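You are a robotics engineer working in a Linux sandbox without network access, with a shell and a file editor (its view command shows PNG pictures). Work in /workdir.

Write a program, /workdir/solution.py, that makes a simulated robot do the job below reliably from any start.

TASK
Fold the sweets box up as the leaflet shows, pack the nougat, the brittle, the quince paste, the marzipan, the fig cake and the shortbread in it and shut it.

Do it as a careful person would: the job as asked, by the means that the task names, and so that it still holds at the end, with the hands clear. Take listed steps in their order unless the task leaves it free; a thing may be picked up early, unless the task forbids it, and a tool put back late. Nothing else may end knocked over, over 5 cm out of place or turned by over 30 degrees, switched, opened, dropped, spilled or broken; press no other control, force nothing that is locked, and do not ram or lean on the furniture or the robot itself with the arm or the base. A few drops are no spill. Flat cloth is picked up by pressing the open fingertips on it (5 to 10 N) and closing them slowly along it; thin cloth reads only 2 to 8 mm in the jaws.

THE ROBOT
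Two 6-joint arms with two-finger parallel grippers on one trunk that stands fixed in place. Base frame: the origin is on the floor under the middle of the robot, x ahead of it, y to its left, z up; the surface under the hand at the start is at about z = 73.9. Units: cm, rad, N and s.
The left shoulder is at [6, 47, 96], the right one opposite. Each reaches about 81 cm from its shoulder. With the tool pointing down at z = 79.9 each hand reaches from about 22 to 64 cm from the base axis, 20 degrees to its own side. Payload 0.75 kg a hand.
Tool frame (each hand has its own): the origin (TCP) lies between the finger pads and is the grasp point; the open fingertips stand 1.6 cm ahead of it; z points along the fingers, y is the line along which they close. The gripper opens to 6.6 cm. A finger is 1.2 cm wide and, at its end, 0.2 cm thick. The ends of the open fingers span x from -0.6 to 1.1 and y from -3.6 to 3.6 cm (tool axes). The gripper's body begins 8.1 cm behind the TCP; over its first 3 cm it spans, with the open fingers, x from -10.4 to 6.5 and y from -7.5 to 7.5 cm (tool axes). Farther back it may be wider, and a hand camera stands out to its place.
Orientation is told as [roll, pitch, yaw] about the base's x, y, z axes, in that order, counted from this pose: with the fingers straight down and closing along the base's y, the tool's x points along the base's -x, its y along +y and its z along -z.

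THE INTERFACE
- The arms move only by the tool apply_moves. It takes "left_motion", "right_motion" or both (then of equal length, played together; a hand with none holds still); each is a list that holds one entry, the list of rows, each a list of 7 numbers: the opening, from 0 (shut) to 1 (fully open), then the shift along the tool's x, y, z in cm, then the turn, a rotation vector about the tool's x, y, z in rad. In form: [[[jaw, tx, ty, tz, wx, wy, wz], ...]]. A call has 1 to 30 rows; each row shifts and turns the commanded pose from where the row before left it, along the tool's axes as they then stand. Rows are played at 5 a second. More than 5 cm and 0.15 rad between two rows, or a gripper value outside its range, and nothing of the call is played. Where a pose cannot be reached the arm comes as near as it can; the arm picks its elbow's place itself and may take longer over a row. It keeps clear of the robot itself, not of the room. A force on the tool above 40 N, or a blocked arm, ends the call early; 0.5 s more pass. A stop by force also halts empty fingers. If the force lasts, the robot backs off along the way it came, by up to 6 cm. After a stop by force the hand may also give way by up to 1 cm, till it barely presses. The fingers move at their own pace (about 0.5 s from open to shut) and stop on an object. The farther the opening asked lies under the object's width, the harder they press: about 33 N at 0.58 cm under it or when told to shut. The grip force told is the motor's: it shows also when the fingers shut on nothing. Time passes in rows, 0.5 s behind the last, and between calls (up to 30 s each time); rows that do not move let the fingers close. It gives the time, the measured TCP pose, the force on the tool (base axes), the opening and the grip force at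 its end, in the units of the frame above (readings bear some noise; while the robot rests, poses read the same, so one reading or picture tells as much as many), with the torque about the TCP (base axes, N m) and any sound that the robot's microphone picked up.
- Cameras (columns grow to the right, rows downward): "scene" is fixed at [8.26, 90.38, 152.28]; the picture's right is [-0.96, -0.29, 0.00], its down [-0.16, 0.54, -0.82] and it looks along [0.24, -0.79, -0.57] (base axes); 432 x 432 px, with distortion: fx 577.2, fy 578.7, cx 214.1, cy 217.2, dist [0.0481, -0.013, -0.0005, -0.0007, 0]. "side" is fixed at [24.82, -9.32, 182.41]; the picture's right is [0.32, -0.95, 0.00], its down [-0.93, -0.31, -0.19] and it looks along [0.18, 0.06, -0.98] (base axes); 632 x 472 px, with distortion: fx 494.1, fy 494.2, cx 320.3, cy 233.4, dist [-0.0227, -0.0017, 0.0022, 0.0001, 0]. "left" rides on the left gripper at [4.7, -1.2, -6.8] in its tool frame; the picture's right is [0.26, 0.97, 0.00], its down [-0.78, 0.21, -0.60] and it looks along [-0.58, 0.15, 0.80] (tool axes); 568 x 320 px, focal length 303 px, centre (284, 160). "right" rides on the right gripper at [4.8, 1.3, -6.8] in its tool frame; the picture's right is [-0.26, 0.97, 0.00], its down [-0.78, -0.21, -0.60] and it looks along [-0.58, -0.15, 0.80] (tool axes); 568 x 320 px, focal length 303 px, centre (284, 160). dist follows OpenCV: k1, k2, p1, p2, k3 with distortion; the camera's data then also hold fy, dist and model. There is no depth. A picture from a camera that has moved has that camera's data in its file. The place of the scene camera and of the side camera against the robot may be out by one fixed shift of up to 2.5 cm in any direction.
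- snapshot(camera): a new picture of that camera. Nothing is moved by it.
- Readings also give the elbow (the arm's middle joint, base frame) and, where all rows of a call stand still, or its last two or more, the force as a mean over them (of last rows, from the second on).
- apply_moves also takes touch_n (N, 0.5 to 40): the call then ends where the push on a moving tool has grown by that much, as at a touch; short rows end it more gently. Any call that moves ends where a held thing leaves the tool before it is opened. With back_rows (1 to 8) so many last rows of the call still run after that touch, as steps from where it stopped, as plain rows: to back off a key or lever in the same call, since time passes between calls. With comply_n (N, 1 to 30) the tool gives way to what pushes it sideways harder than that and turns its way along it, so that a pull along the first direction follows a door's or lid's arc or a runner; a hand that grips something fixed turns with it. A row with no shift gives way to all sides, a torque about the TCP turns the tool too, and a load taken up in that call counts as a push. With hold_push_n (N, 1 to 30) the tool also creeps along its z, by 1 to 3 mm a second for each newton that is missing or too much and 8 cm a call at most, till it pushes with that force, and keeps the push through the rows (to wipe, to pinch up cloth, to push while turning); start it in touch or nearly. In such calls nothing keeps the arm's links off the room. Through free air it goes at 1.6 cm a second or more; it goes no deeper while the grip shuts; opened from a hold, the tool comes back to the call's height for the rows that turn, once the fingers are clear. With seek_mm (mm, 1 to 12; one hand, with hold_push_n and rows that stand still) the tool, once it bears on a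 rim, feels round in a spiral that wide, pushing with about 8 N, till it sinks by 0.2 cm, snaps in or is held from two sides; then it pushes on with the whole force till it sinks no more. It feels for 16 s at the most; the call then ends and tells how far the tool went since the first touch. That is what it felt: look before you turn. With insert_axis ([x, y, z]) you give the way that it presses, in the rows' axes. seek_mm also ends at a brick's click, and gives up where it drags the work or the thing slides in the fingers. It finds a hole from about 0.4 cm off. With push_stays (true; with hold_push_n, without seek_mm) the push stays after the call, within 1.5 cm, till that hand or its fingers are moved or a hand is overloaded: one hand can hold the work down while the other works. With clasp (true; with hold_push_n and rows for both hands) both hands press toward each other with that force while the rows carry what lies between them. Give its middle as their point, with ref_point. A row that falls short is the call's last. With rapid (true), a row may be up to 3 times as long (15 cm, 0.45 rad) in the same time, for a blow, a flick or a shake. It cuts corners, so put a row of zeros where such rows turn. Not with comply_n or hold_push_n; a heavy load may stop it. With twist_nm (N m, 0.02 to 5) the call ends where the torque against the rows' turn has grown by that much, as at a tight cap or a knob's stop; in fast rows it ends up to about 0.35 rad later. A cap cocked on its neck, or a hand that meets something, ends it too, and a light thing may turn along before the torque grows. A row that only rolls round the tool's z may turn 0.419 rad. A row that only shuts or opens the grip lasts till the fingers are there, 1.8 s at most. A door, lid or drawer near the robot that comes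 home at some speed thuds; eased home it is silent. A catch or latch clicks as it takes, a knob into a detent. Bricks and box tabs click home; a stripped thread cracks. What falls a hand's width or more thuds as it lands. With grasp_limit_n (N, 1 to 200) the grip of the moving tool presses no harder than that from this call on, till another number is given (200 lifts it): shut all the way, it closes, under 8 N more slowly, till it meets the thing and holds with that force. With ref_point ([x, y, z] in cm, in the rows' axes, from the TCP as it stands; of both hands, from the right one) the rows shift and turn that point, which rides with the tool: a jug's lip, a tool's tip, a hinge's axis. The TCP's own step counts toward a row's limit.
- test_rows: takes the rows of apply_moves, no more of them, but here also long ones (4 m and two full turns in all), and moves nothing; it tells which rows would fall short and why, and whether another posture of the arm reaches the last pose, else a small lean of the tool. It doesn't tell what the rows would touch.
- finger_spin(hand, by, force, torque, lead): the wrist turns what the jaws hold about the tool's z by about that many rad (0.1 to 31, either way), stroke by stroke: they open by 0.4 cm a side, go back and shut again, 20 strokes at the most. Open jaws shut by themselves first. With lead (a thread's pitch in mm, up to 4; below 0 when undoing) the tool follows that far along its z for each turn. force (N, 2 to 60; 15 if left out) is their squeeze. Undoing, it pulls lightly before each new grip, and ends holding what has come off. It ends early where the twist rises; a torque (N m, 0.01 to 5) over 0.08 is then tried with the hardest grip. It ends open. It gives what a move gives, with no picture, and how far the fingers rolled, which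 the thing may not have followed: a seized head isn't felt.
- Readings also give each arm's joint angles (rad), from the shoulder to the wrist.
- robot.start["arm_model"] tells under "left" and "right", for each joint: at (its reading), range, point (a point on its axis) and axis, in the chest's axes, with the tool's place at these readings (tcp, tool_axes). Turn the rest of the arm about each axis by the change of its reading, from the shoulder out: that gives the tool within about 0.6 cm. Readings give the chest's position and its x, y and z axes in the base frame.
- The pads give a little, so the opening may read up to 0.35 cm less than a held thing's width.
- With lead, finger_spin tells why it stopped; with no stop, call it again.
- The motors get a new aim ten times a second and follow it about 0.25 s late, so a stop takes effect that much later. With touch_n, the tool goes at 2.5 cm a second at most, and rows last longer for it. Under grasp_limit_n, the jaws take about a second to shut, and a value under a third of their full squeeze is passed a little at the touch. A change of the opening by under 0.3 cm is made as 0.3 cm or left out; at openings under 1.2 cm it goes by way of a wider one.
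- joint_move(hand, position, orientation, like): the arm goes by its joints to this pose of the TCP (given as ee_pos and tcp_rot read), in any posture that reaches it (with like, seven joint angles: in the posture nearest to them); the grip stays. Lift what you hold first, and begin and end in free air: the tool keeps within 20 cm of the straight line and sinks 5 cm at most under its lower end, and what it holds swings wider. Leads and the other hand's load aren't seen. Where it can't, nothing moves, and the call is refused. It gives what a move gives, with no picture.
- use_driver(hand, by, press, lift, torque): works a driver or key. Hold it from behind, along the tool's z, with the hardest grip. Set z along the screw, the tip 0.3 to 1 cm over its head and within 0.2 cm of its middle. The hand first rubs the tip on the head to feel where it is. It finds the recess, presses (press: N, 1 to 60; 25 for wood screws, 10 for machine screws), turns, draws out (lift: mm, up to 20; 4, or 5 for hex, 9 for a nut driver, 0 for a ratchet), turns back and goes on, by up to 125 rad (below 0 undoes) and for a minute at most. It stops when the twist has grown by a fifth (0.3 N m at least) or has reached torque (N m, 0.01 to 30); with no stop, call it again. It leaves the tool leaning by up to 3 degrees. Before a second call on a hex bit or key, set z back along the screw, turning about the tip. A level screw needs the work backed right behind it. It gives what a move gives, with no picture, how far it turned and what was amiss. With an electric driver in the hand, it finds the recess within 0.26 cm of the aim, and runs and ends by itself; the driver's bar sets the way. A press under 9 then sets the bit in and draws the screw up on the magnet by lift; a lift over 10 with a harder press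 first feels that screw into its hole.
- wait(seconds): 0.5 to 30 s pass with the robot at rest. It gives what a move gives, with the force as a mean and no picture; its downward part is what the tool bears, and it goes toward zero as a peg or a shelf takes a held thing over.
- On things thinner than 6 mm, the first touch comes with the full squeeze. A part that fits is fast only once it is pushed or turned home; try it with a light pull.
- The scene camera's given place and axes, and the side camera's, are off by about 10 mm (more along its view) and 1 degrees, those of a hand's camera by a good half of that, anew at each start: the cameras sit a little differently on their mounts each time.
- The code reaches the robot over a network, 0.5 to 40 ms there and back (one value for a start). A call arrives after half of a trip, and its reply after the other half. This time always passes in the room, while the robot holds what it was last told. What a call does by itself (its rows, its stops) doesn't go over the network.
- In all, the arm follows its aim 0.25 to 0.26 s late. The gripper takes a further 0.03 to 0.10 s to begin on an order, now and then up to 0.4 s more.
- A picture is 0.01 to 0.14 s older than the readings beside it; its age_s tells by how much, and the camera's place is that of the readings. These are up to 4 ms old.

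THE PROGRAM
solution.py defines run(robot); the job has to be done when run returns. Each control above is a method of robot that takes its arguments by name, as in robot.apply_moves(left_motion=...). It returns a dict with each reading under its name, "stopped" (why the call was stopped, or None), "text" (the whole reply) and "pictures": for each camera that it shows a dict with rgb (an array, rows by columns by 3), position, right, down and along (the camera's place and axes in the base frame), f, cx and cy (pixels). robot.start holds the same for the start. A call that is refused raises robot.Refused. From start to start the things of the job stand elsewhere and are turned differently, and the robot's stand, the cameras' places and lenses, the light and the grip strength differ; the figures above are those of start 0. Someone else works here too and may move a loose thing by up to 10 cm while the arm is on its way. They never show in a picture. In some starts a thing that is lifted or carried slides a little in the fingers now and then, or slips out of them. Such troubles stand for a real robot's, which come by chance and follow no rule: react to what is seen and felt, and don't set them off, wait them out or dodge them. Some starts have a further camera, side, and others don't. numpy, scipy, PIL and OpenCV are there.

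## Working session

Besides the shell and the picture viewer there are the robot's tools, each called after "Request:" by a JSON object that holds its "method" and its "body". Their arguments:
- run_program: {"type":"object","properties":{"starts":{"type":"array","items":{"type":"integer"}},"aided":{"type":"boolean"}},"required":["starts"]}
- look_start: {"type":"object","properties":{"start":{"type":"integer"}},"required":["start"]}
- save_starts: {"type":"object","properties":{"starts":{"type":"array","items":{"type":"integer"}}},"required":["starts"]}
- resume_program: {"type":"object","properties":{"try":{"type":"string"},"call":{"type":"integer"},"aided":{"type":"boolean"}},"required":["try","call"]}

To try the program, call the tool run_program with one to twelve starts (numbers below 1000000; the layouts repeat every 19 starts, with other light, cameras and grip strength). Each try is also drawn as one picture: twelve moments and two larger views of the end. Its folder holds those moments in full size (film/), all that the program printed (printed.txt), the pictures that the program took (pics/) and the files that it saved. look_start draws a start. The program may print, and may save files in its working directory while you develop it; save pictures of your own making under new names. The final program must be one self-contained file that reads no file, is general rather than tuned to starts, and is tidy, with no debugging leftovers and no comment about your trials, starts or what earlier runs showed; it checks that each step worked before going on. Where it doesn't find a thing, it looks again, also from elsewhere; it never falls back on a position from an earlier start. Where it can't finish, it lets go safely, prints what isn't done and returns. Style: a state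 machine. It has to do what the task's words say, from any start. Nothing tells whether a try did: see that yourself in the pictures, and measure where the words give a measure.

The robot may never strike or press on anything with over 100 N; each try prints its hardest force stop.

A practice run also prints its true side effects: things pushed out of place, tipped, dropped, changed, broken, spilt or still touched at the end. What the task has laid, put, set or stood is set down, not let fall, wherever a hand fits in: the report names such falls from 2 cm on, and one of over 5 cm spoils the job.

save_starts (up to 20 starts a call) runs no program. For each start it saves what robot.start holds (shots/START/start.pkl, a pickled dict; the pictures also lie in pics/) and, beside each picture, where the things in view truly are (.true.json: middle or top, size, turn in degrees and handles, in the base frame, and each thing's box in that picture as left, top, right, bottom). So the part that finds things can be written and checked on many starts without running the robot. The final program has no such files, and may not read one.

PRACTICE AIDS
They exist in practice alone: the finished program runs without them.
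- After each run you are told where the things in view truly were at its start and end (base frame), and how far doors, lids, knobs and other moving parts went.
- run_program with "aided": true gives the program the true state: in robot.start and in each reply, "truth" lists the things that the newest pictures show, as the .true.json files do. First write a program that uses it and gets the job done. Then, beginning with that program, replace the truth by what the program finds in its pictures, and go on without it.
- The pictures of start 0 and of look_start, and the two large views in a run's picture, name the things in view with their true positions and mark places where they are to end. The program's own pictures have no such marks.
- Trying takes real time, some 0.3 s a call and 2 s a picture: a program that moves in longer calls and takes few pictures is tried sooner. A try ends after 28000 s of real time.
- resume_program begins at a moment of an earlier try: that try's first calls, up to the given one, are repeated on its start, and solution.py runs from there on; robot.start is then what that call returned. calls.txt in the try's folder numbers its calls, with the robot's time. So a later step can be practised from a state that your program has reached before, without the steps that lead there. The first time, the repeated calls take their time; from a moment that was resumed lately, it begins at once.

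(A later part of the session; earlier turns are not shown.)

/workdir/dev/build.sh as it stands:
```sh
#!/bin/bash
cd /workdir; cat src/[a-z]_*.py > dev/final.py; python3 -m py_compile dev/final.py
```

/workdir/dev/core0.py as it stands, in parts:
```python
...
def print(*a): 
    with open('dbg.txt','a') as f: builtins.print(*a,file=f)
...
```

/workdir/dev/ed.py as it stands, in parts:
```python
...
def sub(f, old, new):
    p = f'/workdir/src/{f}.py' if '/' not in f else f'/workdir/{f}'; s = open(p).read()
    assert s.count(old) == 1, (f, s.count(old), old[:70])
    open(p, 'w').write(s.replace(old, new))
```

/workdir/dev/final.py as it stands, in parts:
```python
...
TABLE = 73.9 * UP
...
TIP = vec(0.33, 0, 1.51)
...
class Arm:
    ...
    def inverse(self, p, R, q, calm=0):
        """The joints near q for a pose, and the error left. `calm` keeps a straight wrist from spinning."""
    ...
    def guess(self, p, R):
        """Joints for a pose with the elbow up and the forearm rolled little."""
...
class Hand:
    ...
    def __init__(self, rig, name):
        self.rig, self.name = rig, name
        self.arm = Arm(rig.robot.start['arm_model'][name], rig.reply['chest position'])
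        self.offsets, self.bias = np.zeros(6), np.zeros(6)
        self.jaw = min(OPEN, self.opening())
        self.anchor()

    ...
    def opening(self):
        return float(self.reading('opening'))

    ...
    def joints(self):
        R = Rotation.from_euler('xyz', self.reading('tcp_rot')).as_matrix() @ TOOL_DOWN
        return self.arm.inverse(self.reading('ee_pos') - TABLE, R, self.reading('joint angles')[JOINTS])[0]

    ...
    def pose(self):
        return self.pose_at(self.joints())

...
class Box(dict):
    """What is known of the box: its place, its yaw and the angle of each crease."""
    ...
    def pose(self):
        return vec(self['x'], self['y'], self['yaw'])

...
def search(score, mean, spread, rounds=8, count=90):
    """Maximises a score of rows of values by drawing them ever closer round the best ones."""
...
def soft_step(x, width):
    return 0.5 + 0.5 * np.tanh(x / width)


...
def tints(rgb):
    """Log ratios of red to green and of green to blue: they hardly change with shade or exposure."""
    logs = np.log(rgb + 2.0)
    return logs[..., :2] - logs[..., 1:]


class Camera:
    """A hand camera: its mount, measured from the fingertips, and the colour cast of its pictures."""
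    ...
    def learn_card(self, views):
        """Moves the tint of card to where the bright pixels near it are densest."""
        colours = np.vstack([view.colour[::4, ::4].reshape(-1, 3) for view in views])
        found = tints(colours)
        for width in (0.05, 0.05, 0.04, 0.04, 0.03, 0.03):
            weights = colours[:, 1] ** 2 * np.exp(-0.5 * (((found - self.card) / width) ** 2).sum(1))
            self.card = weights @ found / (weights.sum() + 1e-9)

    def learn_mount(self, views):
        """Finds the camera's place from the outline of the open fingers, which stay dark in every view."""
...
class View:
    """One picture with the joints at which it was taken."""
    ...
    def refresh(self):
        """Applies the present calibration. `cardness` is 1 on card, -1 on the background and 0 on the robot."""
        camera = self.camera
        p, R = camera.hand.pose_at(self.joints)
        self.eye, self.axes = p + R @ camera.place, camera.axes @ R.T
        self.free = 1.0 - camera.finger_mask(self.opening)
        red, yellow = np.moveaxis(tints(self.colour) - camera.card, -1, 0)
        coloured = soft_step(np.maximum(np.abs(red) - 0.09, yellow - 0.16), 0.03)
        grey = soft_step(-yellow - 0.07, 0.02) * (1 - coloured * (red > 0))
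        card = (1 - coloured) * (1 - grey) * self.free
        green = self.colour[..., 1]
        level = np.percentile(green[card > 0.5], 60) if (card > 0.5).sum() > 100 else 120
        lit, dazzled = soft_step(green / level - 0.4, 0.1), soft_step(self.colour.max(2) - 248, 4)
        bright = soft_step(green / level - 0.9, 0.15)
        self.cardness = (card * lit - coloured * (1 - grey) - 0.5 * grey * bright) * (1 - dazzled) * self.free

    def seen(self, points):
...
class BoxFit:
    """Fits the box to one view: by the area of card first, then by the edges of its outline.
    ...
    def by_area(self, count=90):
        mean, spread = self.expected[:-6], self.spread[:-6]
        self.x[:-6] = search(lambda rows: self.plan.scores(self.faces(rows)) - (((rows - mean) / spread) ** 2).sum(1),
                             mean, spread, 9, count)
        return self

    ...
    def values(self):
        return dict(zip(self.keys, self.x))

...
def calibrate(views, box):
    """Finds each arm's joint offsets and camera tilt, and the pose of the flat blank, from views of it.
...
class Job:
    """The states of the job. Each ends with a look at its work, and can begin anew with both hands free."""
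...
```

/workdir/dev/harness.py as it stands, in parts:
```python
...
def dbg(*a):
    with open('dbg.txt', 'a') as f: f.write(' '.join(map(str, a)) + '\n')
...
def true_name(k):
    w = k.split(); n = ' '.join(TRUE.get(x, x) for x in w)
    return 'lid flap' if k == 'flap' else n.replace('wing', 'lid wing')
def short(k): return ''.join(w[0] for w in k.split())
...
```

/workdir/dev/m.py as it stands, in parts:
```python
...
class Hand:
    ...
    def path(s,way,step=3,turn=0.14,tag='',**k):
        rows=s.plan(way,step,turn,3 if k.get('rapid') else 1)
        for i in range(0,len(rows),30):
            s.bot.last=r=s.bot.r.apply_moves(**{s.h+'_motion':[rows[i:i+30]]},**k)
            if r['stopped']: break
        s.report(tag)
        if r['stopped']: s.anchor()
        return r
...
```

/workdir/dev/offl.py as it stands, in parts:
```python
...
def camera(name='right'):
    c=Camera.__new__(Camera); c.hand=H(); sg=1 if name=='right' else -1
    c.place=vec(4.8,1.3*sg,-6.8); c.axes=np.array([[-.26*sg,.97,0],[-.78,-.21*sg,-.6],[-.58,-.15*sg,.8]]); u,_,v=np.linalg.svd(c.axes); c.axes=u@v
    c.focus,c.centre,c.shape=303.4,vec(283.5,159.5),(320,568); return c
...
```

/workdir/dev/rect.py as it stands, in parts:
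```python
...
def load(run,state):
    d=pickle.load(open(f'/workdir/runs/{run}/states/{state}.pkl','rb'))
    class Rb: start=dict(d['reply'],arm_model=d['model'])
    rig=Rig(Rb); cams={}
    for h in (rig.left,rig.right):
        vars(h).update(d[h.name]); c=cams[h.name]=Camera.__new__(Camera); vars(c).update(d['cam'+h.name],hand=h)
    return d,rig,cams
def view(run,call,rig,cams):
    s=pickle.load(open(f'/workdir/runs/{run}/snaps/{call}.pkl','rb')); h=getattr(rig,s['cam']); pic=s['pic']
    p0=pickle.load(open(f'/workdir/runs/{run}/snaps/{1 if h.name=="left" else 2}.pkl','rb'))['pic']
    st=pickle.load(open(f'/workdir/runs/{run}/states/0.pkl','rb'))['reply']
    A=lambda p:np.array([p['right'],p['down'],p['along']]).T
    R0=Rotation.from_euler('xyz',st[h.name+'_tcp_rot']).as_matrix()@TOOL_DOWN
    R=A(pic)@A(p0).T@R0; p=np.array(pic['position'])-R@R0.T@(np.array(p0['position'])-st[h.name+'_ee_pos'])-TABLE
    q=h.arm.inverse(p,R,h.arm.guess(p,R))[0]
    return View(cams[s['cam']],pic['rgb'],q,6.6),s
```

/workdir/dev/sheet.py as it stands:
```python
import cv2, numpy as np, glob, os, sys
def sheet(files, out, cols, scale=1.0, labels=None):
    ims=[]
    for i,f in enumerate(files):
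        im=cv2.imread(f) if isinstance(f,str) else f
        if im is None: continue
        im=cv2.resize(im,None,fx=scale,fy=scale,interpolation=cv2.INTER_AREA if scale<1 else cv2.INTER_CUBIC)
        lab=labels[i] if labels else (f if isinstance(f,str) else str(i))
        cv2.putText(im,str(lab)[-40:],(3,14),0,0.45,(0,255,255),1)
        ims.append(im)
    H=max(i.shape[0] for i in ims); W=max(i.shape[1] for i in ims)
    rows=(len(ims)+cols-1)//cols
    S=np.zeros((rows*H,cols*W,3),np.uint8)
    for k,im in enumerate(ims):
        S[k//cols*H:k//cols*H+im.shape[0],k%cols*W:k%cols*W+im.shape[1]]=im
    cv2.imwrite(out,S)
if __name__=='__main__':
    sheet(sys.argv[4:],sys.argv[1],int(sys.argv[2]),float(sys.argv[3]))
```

View /workdir/view/a.png

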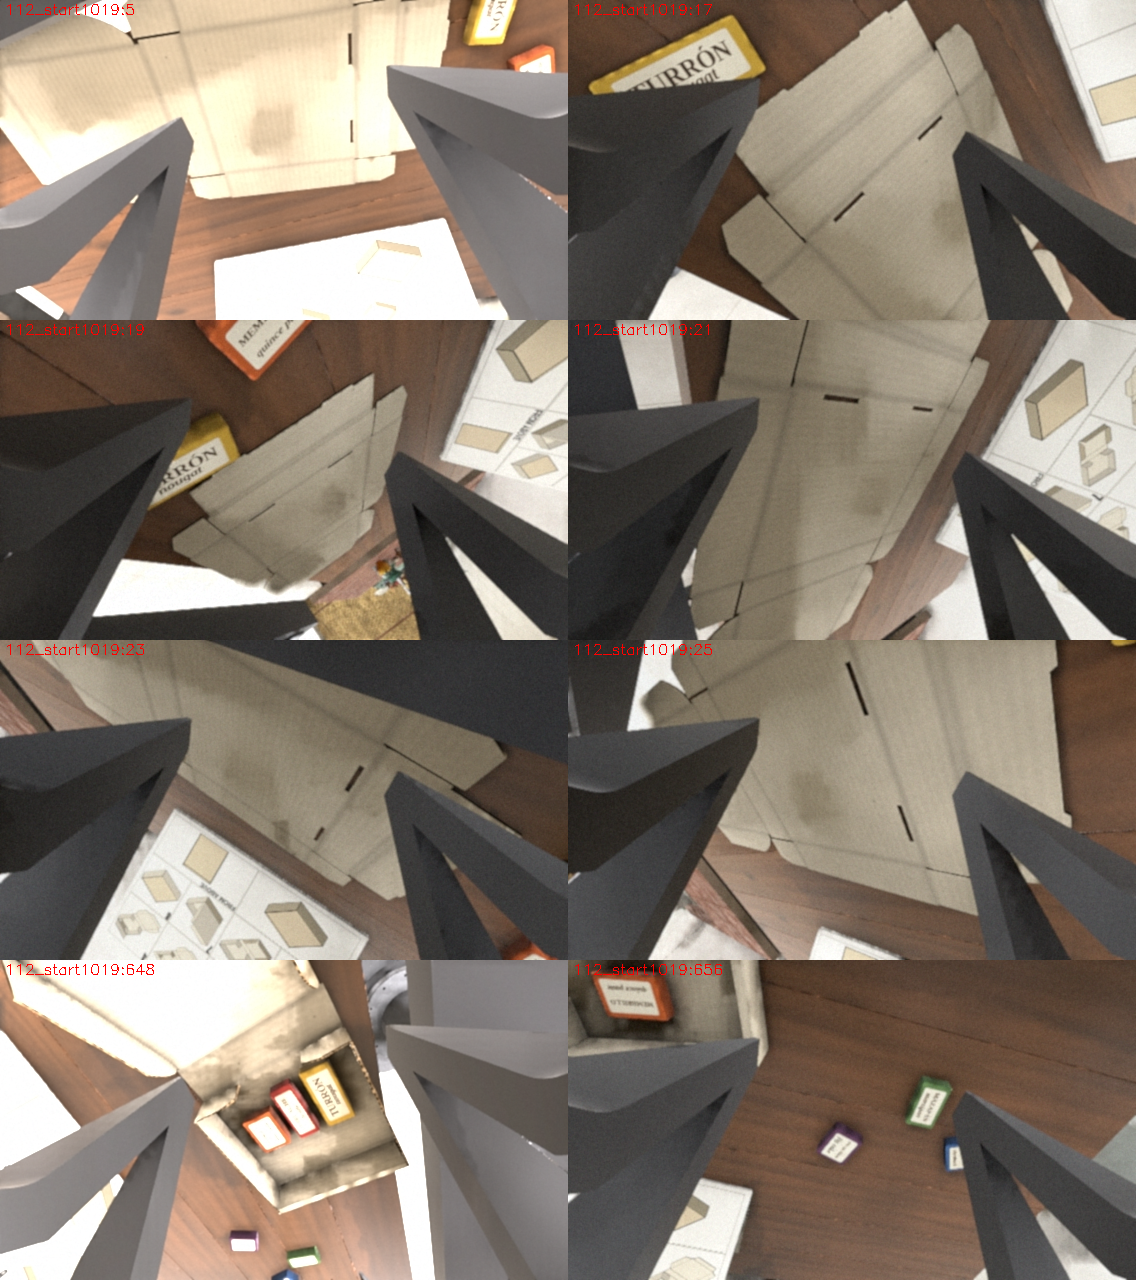

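```bash
cd /workdir; sed -n 338,376p runs/112_start1019/dbg.txt | cut -c1-200; ls dev; cat dev/offl.py | head -60
```

```text
=== ('curl',) call 356 sim 511 real 1115 at 22:47:25 pics 77
357 512s jump.swing r[-11.6  12.3  25.8] F[-2 -5 -2] j6.59 g0.0 
   fit 358 q0.88 n106 d6.0 x=38.2 y=-24.9 y=0.4 fw=-0.1 iw=4.7 | TRUE [37.7, -24.7] 1.0 t0 ns=79 nfe=82 nbe=92 fs=80 ffe=82
359 514s jump.swing r[-16.    4.3  26.2] F[2 4 2] j6.59 g0.1 
   fit 360 q0.82 n136 d4.9 x=38.0 y=-24.8 y=0.5 fw=4.2 iw=5.3 | TRUE [37.7, -24.7] 1.0 t0 bw=25 ns=79 nfe=82 nbe=92 ffe=82
361 515s jump.swing r[-8.4 11.1 25.9] F[-4 -5 -1] j6.59 g0.1 
   fit 362 q0.70 n30 d13.7 x=38.2 y=-25.1 y=0.7 fw=5.5 iw=5.1 | TRUE [37.7, -24.7] 1.0 t0 ns=79 nfe=82 nbe=92 fs=80 ffe=82
363 517s jump.swing r[-19.3 -11.1  26.2] F[1 2 1] j6.59 g0.1 
   fit 364 q0.94 n161 d4.0 x=37.9 y=-24.6 y=0.4 fw=0.4 iw=2.3 | TRUE [37.7, -24.7] 1.0 t0 bw=25 l=-1 ns=79 nfe=82 nbe=92 fbe=92
365 518s hover.rise r[-19.1 -11.7  26.2]e[-0.3 -0.1  0.3] F[1 2 1] j4.02 g0.0 
366 521s jump.swing r[-11.9  -1.   12.1] F[ 0 -1  2] j4.02 g0.0 
367 522s pinch.hover r[-11.9  -0.9   7.2]e[-0.2  0.1  0.3] F[0 1 2] j4.02 g0.2 
368 523s hover.trim r[-11.7  -1.1   6.9]e[ 0.  -0.1 -0.1] F[0 0 3] j4.02 g0.1 
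369 524s hover.trim r[-11.6  -0.9   7.1]e[0.1 0.1 0.1] F[ 0  0 -4] j4.02 g0.0 
370 526s take_side.pinch r[-10.6  -0.7   2.1]e[0.  0.3 0. ] F[-1 -1  4] j0.2 g32.9 
371 528s curl.take_side r[-10.2  -1.1   2.5]e[-0.   0.2 -0. ] F[ 1  1 -1] j0.2 g33.2 
372 528s take_side.trim r[-10.1  -1.2   2.6]e[0.  0.1 0.1] F[ 2  4 -3] j0.2 g32.7 
373 530s hover.rise l[-6.1 61.3 20.3]e[-0.1  0.3  0.3] F[ 1 -1  0] j6.55 g0.1 
374 532s jump.swing l[-3.2 21.4  8.7] F[-2  4  2] j6.55 g0.1 
375 533s hover.hover l[-3.1 21.3  5.3]e[-0.1  0.2 -0.2] F[-2  4  2] j6.55 g0.1 
376 533s hover.trim l[-2.9 21.1  5.6]e[ 0.1 -0.1  0. ] F[ 3 -4 -2] j6.55 g0.0 
377 534s hover.trim l[-2.9 21.1  5.5]e[ 0.1 -0.  -0.1] F[ 4 -5 -3] j6.55 g0.2 
378 535s _run_code.curl r[-10.2  -0.9   8.2]e[0.1 0.1 0.1] F[ 1  0 -4] j0.2 g33.0 
379 537s _run_code.curl l[-3.2 15.7  3.9]e[-0.2  0.  -0.3] F[-4  5  3] j6.55 g0.1 
380 538s _run_code.curl r[-10.1  -1.    3.2]e[0.1 0.  0. ] F[0 0 3] j0.2 g32.8 
381 540s curl.release r[-10.4  -0.9  10.2]e[0.1 0.1 0.1] F[ 0  0 -3] j3.98 g0.1 
382 541s hover.rise r[-10.6  -0.9  18.3]e[-0.1  0.1  0.3] F[ 1  0 -2] j0.0 g26.1 
383 543s jump.swing r[-2.  -2.6 17.9] F[-3 -1  0] j0.0 g25.5 
384 544s hold_floor.hover r[-2.  -2.7  4.8]e[-0.  -0.2  0.3] F[1 0 2] j0.0 g25.6 
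385 545s hover.trim r[-2.2 -2.4  4.4]e[-0.2  0.1 -0.2] F[-3  0  1] j0.0 g26.1 
386 546s hover.trim r[-1.8 -2.5  4.7]e[ 0.2 -0.   0.1] F[ 2  1 -2] j0.0 g25.8 
387 547s curl.hold_floor r[-1.9 -2.6  0.7]e[ 0.1 -0.1  0.1] F[-4 -2 20] j0.0 g25.6 
388 548s curl.hold_floor r[-1.9 -2.6  0.7]e[ 0.1 -0.1  0.1] F[-4 -2 20] j0.0 g26.5 
389 553s _run_code.curl l[-6.  42.6 19. ]e[ 0.  -0.   0.4] F[ 3 -3 -1] j6.55 g0.2 
390 554s _run_code.curl r[-1.8 -2.5  0.7]e[ 0.2 -0.   0.1] F[-5 -2 11] j0.0 g25.6 
391 556s picture.rise r[-2.  -2.5 23.8]e[ 0.   0.  -0.1] F[ 1 -1 -3] j6.59 g0.1 
392 558s jump.swing r[-11.1  12.4  25.6] F[-2 -3 -2] j6.59 g0.0 
   fit 393 q0.82 n117 d3.6 x=38.6 y=-25.8 y=-0.8 fw=30.1 iw=1.0 | TRUE [38.0, -25.5] 0.0 t0 fw=31 wt=1 iw=1 ns=78 nfe=82 nbe=92 fs=78 ffe=82
=== ('crease',) call 393 sim 558 real 1213 at 22:49:04 pics 82
__pycache__
armerr.py
armerr2.py
blankfit.py
build.sh
camlib.py
core0.py
core1.py
dry.py
ed.py
exp.py
fake.py
final.py
fingerfit.py
good_111.py
harness.py
ident.py
job.py
job_old.py
last.sh
layouts.py
lid.py
lid_090.py
m.py
mounts.pkl
off.py
offl.py
pics.py
probe.py
rect.py
servo.py
sheet.py
show.py
stage.sh
steps.py
stub.py
sum.sh
t1.py
tq.py
trueposes.pkl
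views.py
import sys,json,glob; sys.path.insert(0,'/workdir/dev')
from final import *
from PIL import Image
np.set_printoptions(precision=2,suppress=True,linewidth=200,legacy='1.25')
class H:
    def pose_at(s,j): return j
def camera(name='right'):
    c=Camera.__new__(Camera); c.hand=H(); sg=1 if name=='right' else -1
    c.place=vec(4.8,1.3*sg,-6.8); c.axes=np.array([[-.26*sg,.97,0],[-.78,-.21*sg,-.6],[-.58,-.15*sg,.8]]); u,_,v=np.linalg.svd(c.axes); c.axes=u@v
    c.focus,c.centre,c.shape=303.4,vec(283.5,159.5),(320,568); return c
def view(f,c):
    j=json.load(open(f[:-4]+'.json')); rgb=np.array(Image.open(f).convert('RGB')); A=np.array([j['right'],j['down'],j['along']]); R=A.T@c.axes; c.focus=j['f']
    if not hasattr(c,'grey'):
        on=cv2.erode(c.finger_mask(6.6),np.ones((41,41)))>0; c.grey=np.median(tints(rgb[on]),axis=0); c.card=c.grey+CARD_TINT
    return View(c,rgb,(vec(*j['position'])-TABLE-R@c.place,R),6.6)
if __name__=='__main__':
    c=camera(); vs=[view(f'/workdir/runs/111_start1003/pics/{n}_right.png',c) for n in (507,520,531,544,561,568)]; c.learn_card(vs)
    for v,w in zip(vs,((0,0),(0,0),(60,0),(60,60),(60,60),(60,60))):
        v.refresh(); b=Box(x=32.5,y=-14.5,yaw=15,**ROLLED_IN,**{'near back ear':91,'far back ear':91,'back wall':24,'lid':0,'far wing':w[0],'near wing':w[1]})
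        f=BoxFit(v,b,{'x':2,'y':2,'yaw':3,'back wall':8,'lid':30,'flap':20},(0.3,0.02)).by_area(400).by_edges()
        print(v.eye,round(f.quality,2),{k:round(x,1) for k,x in f.values().items()})
```

```bash
cd /workdir; cat > dev/lib.py <<'E'
import sys,pickle,glob,cv2,numpy as np,importlib
sys.path.insert(0,'/workdir/dev')
import final as F
from final import *
np.set_printoptions(precision=2, suppress=True, linewidth=220, legacy='1.25')
TRUE = {'near': 'right', 'far': 'left'}
def true_name(k):
    n = ' '.join(TRUE.get(x, x) for x in k.split()); return 'lid flap' if k == 'flap' else n.replace('wing', 'lid wing')
class R0:
    def __init__(s,start): s.start=start
def load(run,call):
    """job restored from the latest saved state at or before the call"""
    d=f'/workdir/runs/{run}'; ns=sorted(int(p.split('/')[-1][:-4]) for p in glob.glob(d+'/states/*.pkl'))
    saved=pickle.load(open(f'{d}/states/{max(n for n in ns if n<=call)}.pkl','rb'))
    job=Job(R0({**saved['reply'],'arm_model':saved['model']})); job.box=Box(**saved['box']); job.state=saved['state']
    for h in (job.left,job.right):
        vars(h).update(saved[h.name])
        if 'cam'+h.name in saved: c=job.cameras[h.name]=Camera.__new__(Camera); vars(c).update(saved['cam'+h.name],hand=h)
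    return job
def snap(run,call): return pickle.load(open(f'/workdir/runs/{run}/snaps/{call}.pkl','rb'))
def view(job,run,call):
    s=snap(run,call); job.rig.reply.update(s['read']); c=job.cameras[s['cam']]
    return View(c,s['pic']['rgb'],c.hand.joints(),c.hand.opening()),s['truth']
def sheet(ims,cols=2,name='a'):
    ims=list(ims)
    while len(ims)%cols: ims.append(ims[0]*0)
    cv2.imwrite(f'/workdir/view/{name}.png',np.vstack([np.hstack(ims[i:i+cols]) for i in range(0,len(ims),cols)])[...,::-1])
def card_im(v): return np.dstack([np.clip(-v.cardness,0,1),np.clip(v.cardness,0,1),0*v.cardness]).__mul__(255).astype(np.uint8)
E
dev/build.sh; cd dev; cat > t1.py <<'E'
from lib import *
run='112_start1019'; job=load(run,120); ims=[]
print(job.cameras['right'].grey,job.cameras['right'].card,job.cameras['left'].grey,job.cameras['left'].card)
for c in (5,7,9,11,13):
    v,t=view(job,run,c); ims+=[v.colour.astype(np.uint8),card_im(v)]
sheet(ims)
v,t=view(job,run,5)
for p in [(100,60),(300,60),(260,120),(420,80),(100,150),(330,270),(300,215),(520,25)]: print(p,v.colour[p[1],p[0]])
E
python3 t1.py
```

```text
[0.05 0.02] [0.08 0.17] [0.01 0.  ] [0.07 0.14]
(100, 60) [230.77 205.85 171.36]
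(300, 60) [254.89 234.23 197.35]
(260, 120) [234.23 208.51 173.11]
(420, 80) [116.34 111.11 107.22]
(100, 150) [254.54 254.32 253.8 ]
(330, 270) [254.99 254.8  254.81]
(300, 215) [159.08 117.93  92.08]
(520, 25) [135.78  97.92  75.56]
```

View /workdir/view/a.png

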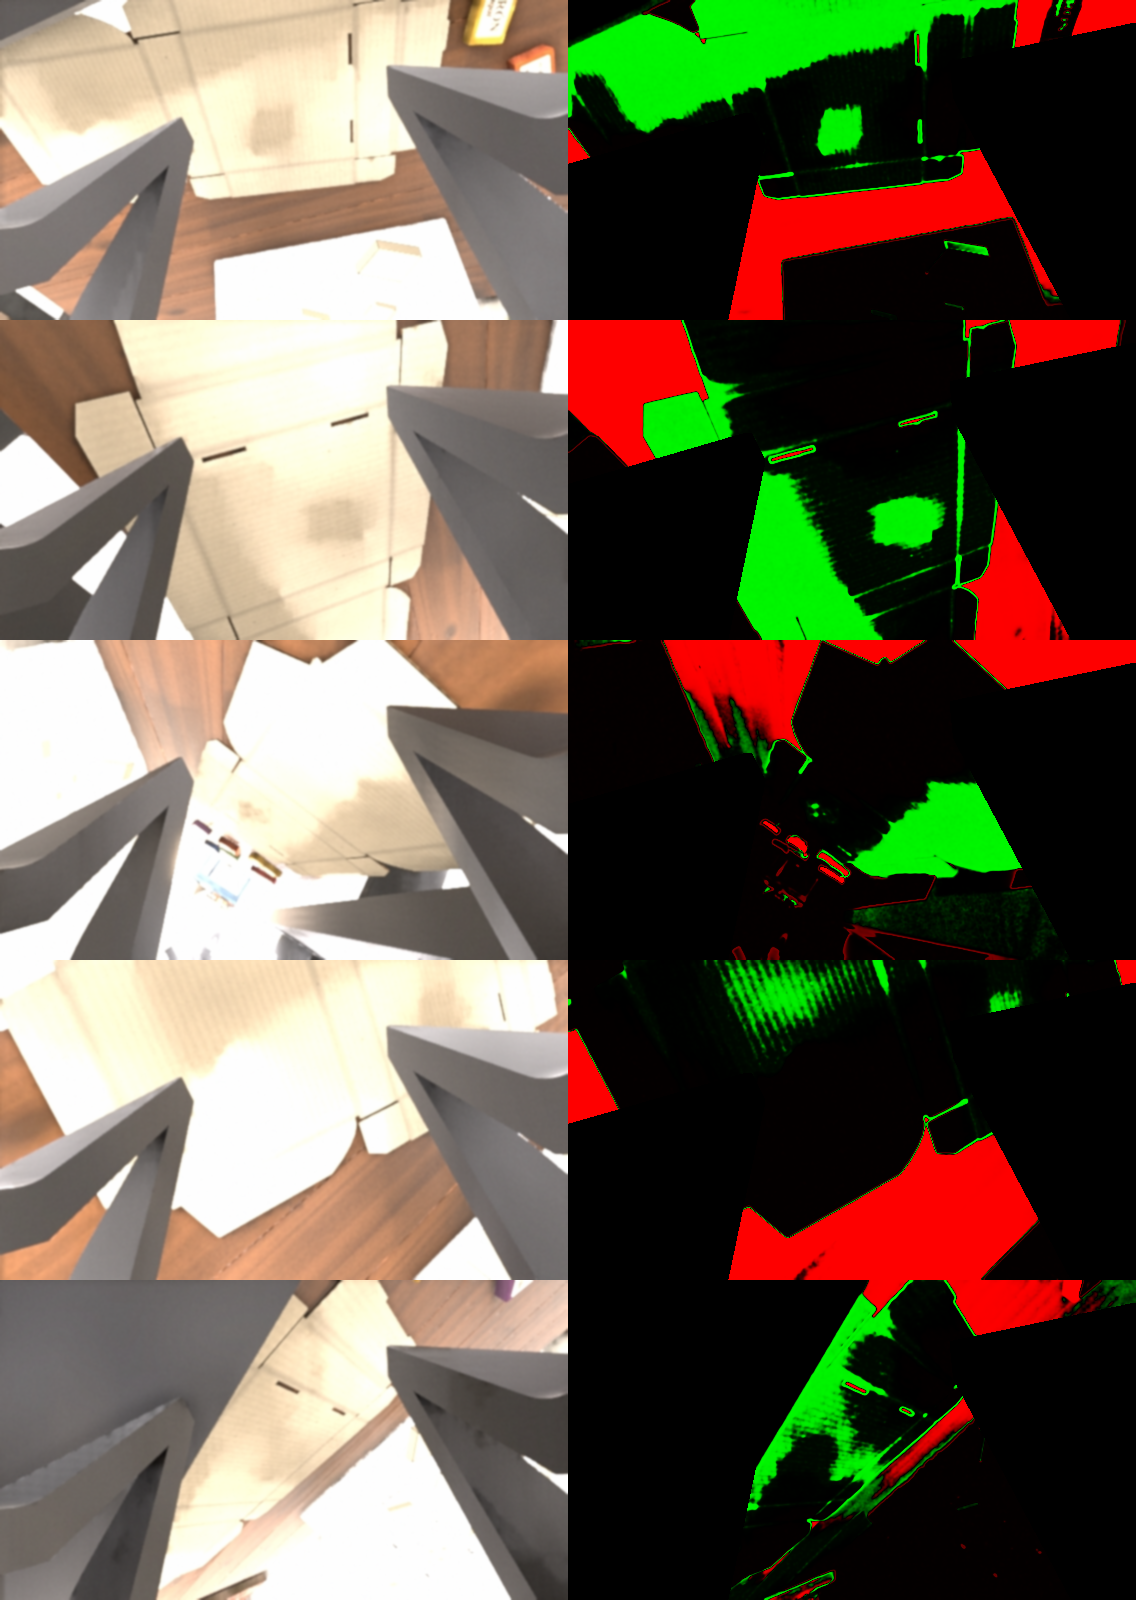

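```bash
cd /workdir; cp dev/final.py dev/before_113.py; cat dev/ed.py; cat > dev/t2.py <<'E'
from lib import *
import re
from multiprocessing import Pool
def surveys(run):
    L=[(l.split()[1],int(re.search(r'call (\d+)',l).group(1))) for l in open(f'/workdir/runs/{run}/dbg.txt') if l.startswith('===')]
    return [(run,a[1],b[1]) for a,b in zip(L,L[1:]) if 'survey' in a[0]]
def do(a):
    run,lo,hi=a; job=load(run,0); ns=sorted(n for n in (int(p.split('/')[-1][:-4]) for p in glob.glob(f'/workdir/runs/{run}/snaps/*.pkl')) if lo<n<=hi)
    for n in ns[:2]:
        s=snap(run,n); job.rig.reply.update(s['read']); job.rig.call=lambda *a,**k:{'pictures':{s['cam']:s['pic']}}
        job.cameras[s['cam']]=Camera(getattr(job,s['cam']))
    v,T=view(job,run,ns[2]); views=[v]; job.cameras['right'].learn_card(views); v.refresh()
    box=Box(**BoxFit(views[0], Box(x=42, y=-19), dict(x=7, y=7, yaw=25)).by_area(300).values()); first=box.pose
    for name in ('right','left'):
        own=[view(job,run,n)[0] for n in ns[3:] if snap(run,n)['cam']==name]
        job.cameras[name].learn_card(own); job.cameras[name].learn_mount(own); views+=own
    r=calibrate(views,box); b=T.get('sweets box')
    tp=np.r_[b['centre'][:2],b['yaw']%360-180] if b else np.zeros(3)
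    return f"{run} {lo} {r} of {len(views)} first {(first-tp).round(1)} err {(box.pose-tp).round(2)} R{np.degrees(job.right.offsets).round(1)} card {job.cameras['right'].card} L{np.degrees(job.left.offsets).round(1)}"
if __name__=='__main__':
    cv2.setNumThreads(1)
    A=[s for r in sorted(glob.glob('/workdir/runs/1[01]*/dbg.txt')) for s in surveys(r.split('/')[-2]) if glob.glob(r[:-7]+'states/0.pkl')]
    with Pool(4) as p:
        for o in p.imap(do,A): print(o,flush=True)
E
nproc; cd dev; time OMP_NUM_THREADS=1 OPENBLAS_NUM_THREADS=1 python3 t2.py
```

```text
"""tiny edit helper: from ed import *; sub('d_job', old, new)"""
def sub(f, old, new):
    p = f'/workdir/src/{f}.py' if '/' not in f else f'/workdir/{f}'; s = open(p).read()
    assert s.count(old) == 1, (f, s.count(old), old[:70])
    open(p, 'w').write(s.replace(old, new))
2
100_start0 0 [0, 0] of 12 first [ 11.4  13.4 -17.4] err [ 11.41  13.35 -17.38] R[0. 0. 0. 0. 0. 0.] card [0.07 0.18] L[0. 0. 0. 0. 0. 0.]
100_start12 0 [1, 0] of 11 first [5.8 3.6 5. ] err [6.44 4.31 6.93] R[ 0.  -0.4 -0.3  0.5  1.1 -0. ] card [0.04 0.16] L[0. 0. 0. 0. 0. 0.]
100_start16 0 [1, 0] of 11 first [4.6 9.4 4. ] err [4.82 7.13 5.34] R[ 0.   1.4  1.1 -1.8 -1.1  0.1] card [0.08 0.17] L[0. 0. 0. 0. 0. 0.]
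100_start5 0 [1, 0] of 12 first [9.6 7.2 1.4] err [7.7  5.77 3.81] R[0.  0.  0.2 0.1 2.  0. ] card [0.09 0.19] L[0. 0. 0. 0. 0. 0.]
112_start1007 0 [1, 0] of 12 first [ 4.4  7.3 -4.3] err [ 8.49  2.31 -2.91] R[-0.   0.   0.1 -6.2  0.2  0.1] card [0.08 0.2 ] L[0. 0. 0. 0. 0. 0.]
112_start1014 0 [1, 0] of 11 first [ 3.8  5.6 -1.5] err [6.19 3.66 1.09] R[-0.  -2.  -1.3 -1.6  4.4 -0. ] card [0.13 0.2 ] L[0. 0. 0. 0. 0. 0.]
112_start1016 0 [1, 0] of 11 first [4.5 8.7 4.8] err [ 3.01 11.1   2.81] R[-0.   0.8  0.6  1.4 -1.7 -0.1] card [0.05 0.17] L[0. 0. 0. 0. 0. 0.]
112_start1019 0 [1, 0] of 11 first [9.7 4.8 7.1] err [9.17 6.43 5.46] R[-0.  -0.2 -0.2  1.7 -0.3 -0. ] card [0.1  0.17] L[0. 0. 0. 0. 0. 0.]
112_start1019 31 [0, 0] of 11 first [ -8.4  11.4 -17.7] err [ -8.38  11.45 -17.67] R[0. 0. 0. 0. 0. 0.] card [nan nan] L[0. 0. 0. 0. 0. 0.]
112_start1019 62 [0, 0] of 10 first [-10.   10.3 -14.5] err [-10.01  10.3  -14.46] R[0. 0. 0. 0. 0. 0.] card [nan nan] L[0. 0. 0. 0. 0. 0.]
112_start1019 91 [0, 0] of 11 first [-8.7  9.3 -6.6] err [-8.69  9.3  -6.59] R[0. 0. 0. 0. 0. 0.] card [nan nan] L[0. 0. 0. 0. 0. 0.]
numpy/_core/fromnumeric.py:3860: RuntimeWarning: Mean of empty slice.
  return _methods._mean(a, axis=axis, dtype=dtype,
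numpy/_core/_methods.py:136: RuntimeWarning: invalid value encountered in divide
  ret = um.true_divide(
numpy/_core/fromnumeric.py:3860: RuntimeWarning: Mean of empty slice.
  return _methods._mean(a, axis=axis, dtype=dtype,
numpy/_core/_methods.py:136: RuntimeWarning: invalid value encountered in divide
  ret = um.true_divide(
numpy/_core/fromnumeric.py:3860: RuntimeWarning: Mean of empty slice.
  return _methods._mean(a, axis=axis, dtype=dtype,
numpy/_core/_methods.py:136: RuntimeWarning: invalid value encountered in divide
  ret = um.true_divide(

real	0m15.395s
user	0m29.496s
sys	0m0.556s
```

```bash
cd /workdir; cat dev/off.py | head -40; python3 -c "
import pickle
s=pickle.load(open('runs/112_start1019/snaps/5.pkl','rb')); print(s['read'].keys(), [k for k in s['pic']]); print({k:v for k,v in s['read'].items()})"; sed -n 1,12p runs/112_start1019/calls.txt | cut -c1-300
```

```text
"""offline helpers: rebuild cameras/views from logs"""
import sys,pickle,time,cv2,numpy as np; sys.path.insert(0,'/workdir/dev')
from final import *
from sheet import sheet
np.set_printoptions(precision=2,suppress=True,linewidth=200,legacy='1.25')
class Replay:
    class Refused(Exception): pass
    def __init__(s,start): s.start=start; s.cur=start
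    def snapshot(s,camera): return dict(s.cur,stopped=None,text='')
    def set(s,snap): s.cur=dict(snap['read'],pictures={snap['cam']:snap['pic']})
def rig_of(n):
    r=Replay(pickle.load(open(f'/workdir/shots/{n}/start.pkl','rb'))); rig=Rig(r); return r,rig,{h.name:Camera(h) for h in (rig.left,rig.right)}
def draw(fit,card=False):
    v=fit.view; im=np.clip(v.colour[:,:,::-1],0,255).astype(np.uint8).copy()
    if card: im=cv2.cvtColor((127+127*v.cardness).astype(np.uint8),cv2.COLOR_GRAY2BGR)
    sh,n=fit.silhouette(); P=fit.outline(fit.x[None])[0]; o,f=fit.edges(P,n,3)
    for p,s,g in zip(P,sh,f&(abs(o)<2)):
        if abs(p).max()<2000: cv2.circle(im,tuple(p.round().astype(int)),1 if s else 0,(0,255,0) if s and g else (0,0,255) if s else (255,128,0),-1)
    return im
dict_keys(['stopped', 'taken']) ['position', 'right', 'down', 'along', 'f', 'cx', 'cy', 'age_s', 'rgb']
{'stopped': None, 'taken': ''}
1 0.0 s snapshot
2 0.1 s snapshot
3 1.7 s joint_move
4 2.8 s joint_move
5 2.8 s snapshot
6 5.1 s joint_move
7 5.1 s snapshot
8 8.1 s joint_move
9 8.2 s snapshot
10 11.2 s joint_move
11 11.2 s snapshot
12 14.2 s joint_move
```

```bash
cd /workdir/dev; python3 - <<'E'
s=open('lib.py').read()
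a=s.index('def view('); b=s.index('def sheet(')
s=s[:a]+'''NOM={}
def nominal(run,name):
    if (run,name) not in NOM:
        j=load(run,0); h=getattr(j,name); p,R=h.pose(); pic=[snap(run,n) for n in (1,2) if snap(run,n)['cam']==name][0]['pic']
        NOM[run,name]=R.T@(pic['position']-TABLE-p),np.array([pic['right'],pic['down'],pic['along']])@R
    return NOM[run,name]
def joints(job,run,s):
    place,axes=nominal(run,s['cam']); pic=s['pic']; R=np.array([pic['right'],pic['down'],pic['along']]).T@axes
    u,_,v=np.linalg.svd(R); R=u@v; p=pic['position']-TABLE-R@place-R@TIP; arm=getattr(job,s['cam']).arm
    return arm.inverse(p,R,arm.guess(p,R))[0]
def view(job,run,call):
    s=snap(run,call); return View(job.cameras[s['cam']],s['pic']['rgb'],joints(job,run,s),6.59),s['truth']
'''+s[b:]
open('lib.py','w').write(s)
s=open('t2.py').read()
s=s.replace("s=snap(run,n); job.rig.reply.update(s['read']);","s=snap(run,n); h=getattr(job,s['cam']); h.joints=lambda q=joints(job,run,s):q;")
open('t2.py','w').write(s)
E
time OMP_NUM_THREADS=1 OPENBLAS_NUM_THREADS=1 python3 t2.py
```

```text
100_start0 0 [6, 6] of 12 first [-3.3  1.6 -4. ] err [-0.1  -0.39 -0.61] R[ 1.8  0.2 -0.1 -5.8  0.8 -0.2] card [0.07 0.18] L[ 1.2  0.5 -0.8 -2.2 -0.3  2.2]
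100_start12 0 [5, 6] of 11 first [ 1.5 -0.5  6. ] err [ 0.36 -0.15 -0.12] R[-1.2  0.2 -0.2  2.5 -0.5  4.3] card [0.04 0.16] L[ 0.5  0.1 -0.3 -0.7 -1.4 -3.7]
100_start16 0 [5, 6] of 11 first [ 3.2 -2.6  3.3] err [ 0.36 -0.04  0.17] R[-1.5 -0.1 -0.1  3.5  0.1 -1.6] card [0.08 0.17] L[-0.3 -0.5  0.5  0.7 -0.7  0.6]
100_start5 0 [6, 6] of 12 first [1.6 2.4 1.3] err [ 0.07 -0.5  -0.32] R[-0.9  0.4 -0.8  0.5  2.   2.8] card [0.09 0.19] L[-0.3  0.1 -0.4  1.9 -1.   1.3]
112_start1007 0 [5, 6] of 12 first [-3.4  2.5 -4.3] err [-0.01 -0.46 -0.63] R[ 1.6  0.1 -0.1 -5.7  0.9 -0.4] card [0.08 0.2 ] L[ 1.1  0.5 -0.9 -2.1 -0.3  1.7]
112_start1014 0 [5, 5] of 11 first [1.7 0.4 0.1] err [ 0.03 -0.06 -0.86] R[-0.6  0.2 -0.3  1.1  0.7 -0.2] card [0.13 0.2 ] L[ 0.6  0.5 -0.2 -2.8  0.2 -1.8]
112_start1016 0 [5, 6] of 11 first [ 0.9 -0.4  4.1] err [ 0.23 -0.03 -0.42] R[-0.8 -0.3  0.2  1.6  0.1  2. ] card [0.05 0.17] L[ 0.7  0.6 -0.6 -3.2 -0.1 -2.2]
112_start1019 0 [3, 6] of 11 first [ 2.2 -0.   5.3] err [-0.22 -0.63 -0.66] R[-1.1 -1.1  1.9  2.6 -1.3  4.6] card [0.1  0.17] L[ 1.1  0.4 -0.6 -0.7 -1.3 -3. ]
112_start1019 31 [3, 6] of 11 first [2.3 0.  5.2] err [ 0.32 -0.41 -0.17] R[-1.3 -0.4  1.   2.4 -1.1  3.9] card [0.1  0.17] L[ 0.6  0.3 -0.5 -0.6 -1.3 -3. ]
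112_start1019 62 [1, 5] of 10 first [ -1.3  -1.2 -13.9] err [1.23 0.11 0.5 ] R[-1.7  0.1  0.7  2.2 -1.1  2.1] card [0.11 0.18] L[-0.2  0.2 -0.4 -0.5 -1.3 -3.2]
112_start1019 91 [5, 6] of 11 first [ 2.2 -0.   5.2] err [ 0.49 -0.25 -0.1 ] R[-1.5  0.   0.1  2.6 -0.7  3.6] card [0.08 0.17] L[ 0.4  0.2 -0.4 -0.6 -1.4 -3.1]
real	0m17.722s
user	0m34.238s
sys	0m0.327s
```

```bash
cd /workdir/dev; python3 - <<'E'
from ed import *
sub('b_vision','''        red, yellow = np.moveaxis(tints(self.colour) - camera.card, -1, 0)
''','''        red, yellow = np.moveaxis(tints(self.colour) - self.clipped(camera.card), -1, 0)
''')
sub('b_vision','''        lit, dazzled = soft_step(green / level - 0.4, 0.1), soft_step(self.colour.max(2) - 248, 4)
        bright = soft_step(green / level - 0.9, 0.15)
        self.cardness = (card * lit - coloured * (1 - grey) - 0.5 * grey * bright) * (1 - dazzled) * self.free
''','''        lit, bright = soft_step(green / level - 0.4, 0.1), soft_step(green / level - 0.9, 0.15)
        white, glaring = soft_step(self.colour.min(2) - 240, 4), soft_step(level - 215, 10)
        plain = card * lit - coloured * (1 - grey) - 0.5 * grey * bright
        self.cardness = (plain * (1 - white) + 0.35 * glaring * white) * self.free

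    def clipped(self, tint):
        """What a surface of that tint shows at each pixel, where the picture is so bright that its red is cut off."""
        shown = tints(np.minimum(255, self.colour[..., 2:] * np.exp([tint.sum(), tint[1], 0])))
        return np.where(self.colour[..., :1] > 248, shown, tint)
''')
sub('b_vision','''        card = (1 - coloured) * (1 - grey) * self.free
        green = self.colour[..., 1]
''','''        card = (1 - coloured) * (1 - grey) * self.free * (self.colour.min(2) < 244)
        green = self.colour[..., 1]
''')
sub('b_vision','''        found = tints(colours)
''','''        colours = colours[colours.max(1) < 250]
        found = tints(colours)
''')
E
./build.sh; time OMP_NUM_THREADS=1 OPENBLAS_NUM_THREADS=1 python3 t2.py; python3 t1.py
```

```text
100_start0 0 [6, 6] of 12 first [-3.3  1.6 -4. ] err [-0.1  -0.39 -0.6 ] R[ 1.8  0.2 -0.1 -5.8  0.8 -0.2] card [0.07 0.18] L[ 1.2  0.5 -0.8 -2.2 -0.3  2.2]
100_start12 0 [5, 6] of 11 first [ 1.5 -0.5  6. ] err [ 0.36 -0.14 -0.13] R[-1.2  0.2 -0.2  2.5 -0.5  4.3] card [0.04 0.16] L[ 0.5  0.1 -0.3 -0.7 -1.4 -3.6]
100_start16 0 [5, 6] of 11 first [ 3.2 -2.6  3.3] err [ 0.36 -0.04  0.17] R[-1.5 -0.1 -0.1  3.5  0.1 -1.6] card [0.08 0.17] L[-0.3 -0.5  0.5  0.7 -0.7  0.6]
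100_start5 0 [6, 6] of 12 first [1.6 2.4 1.3] err [ 0.08 -0.49 -0.39] R[-0.9  0.4 -0.8  0.5  2.1  2.9] card [0.09 0.19] L[-0.3  0.1 -0.3  1.9 -1.1  1.3]
112_start1007 0 [5, 6] of 12 first [-3.4  2.5 -4.3] err [-0.01 -0.46 -0.63] R[ 1.6  0.1 -0.1 -5.7  0.9 -0.4] card [0.08 0.2 ] L[ 1.1  0.5 -0.9 -2.1 -0.3  1.7]
112_start1014 0 [5, 5] of 11 first [1.7 0.4 0.1] err [ 0.03 -0.07 -0.86] R[-0.6  0.2 -0.3  1.1  0.7 -0.2] card [0.13 0.2 ] L[ 0.6  0.6 -0.2 -2.8  0.2 -1.8]
112_start1016 0 [5, 5] of 11 first [ 0.9 -0.4  4.1] err [ 0.21  0.01 -0.4 ] R[-0.8 -0.3  0.2  1.6  0.1  2. ] card [0.05 0.17] L[ 0.8  0.6 -0.5 -3.3  0.  -2.1]
112_start1019 0 [3, 6] of 11 first [ 2.3 -0.3  5. ] err [ 0.64 -0.23  0.02] R[-1.4 -0.2  0.2  2.4 -0.8  3.3] card [0.11 0.18] L[ 0.3  0.3 -0.5 -0.7 -1.4 -3. ]
112_start1019 31 [3, 6] of 11 first [ 2.2 -0.1  4.9] err [ 0.64 -0.22  0.07] R[-1.4 -0.2  0.2  2.4 -0.8  3.2] card [0.11 0.18] L[ 0.3  0.2 -0.4 -0.6 -1.3 -3. ]
112_start1019 62 [3, 5] of 10 first [ 2.2 -0.3  5.1] err [ 0.52 -0.21 -0.08] R[-1.4 -0.1  0.2  2.4 -0.8  3.4] card [0.11 0.18] L[ 0.4  0.2 -0.4 -0.5 -1.3 -3.2]
112_start1019 91 [3, 6] of 11 first [ 2.2 -0.3  5. ] err [ 0.63 -0.22  0.04] R[-1.4 -0.2  0.2  2.4 -0.8  3.3] card [0.11 0.18] L[ 0.3  0.3 -0.4 -0.6 -1.4 -3. ]
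[0.05 0.02] [0.08 0.17] [0.01 0.  ] [0.07 0.14]
(100, 60) [230.77 205.85 171.36]
(300, 60) [254.89 234.23 197.35]
(260, 120) [234.23 208.51 173.11]
(420, 80) [116.34 111.11 107.22]
(100, 150) [254.54 254.32 253.8 ]
(330, 270) [254.99 254.8  254.81]
(300, 215) [159.08 117.93  92.08]
(520, 25) [135.78  97.92  75.56]
real	0m20.769s
user	0m39.767s
sys	0m0.853s
```

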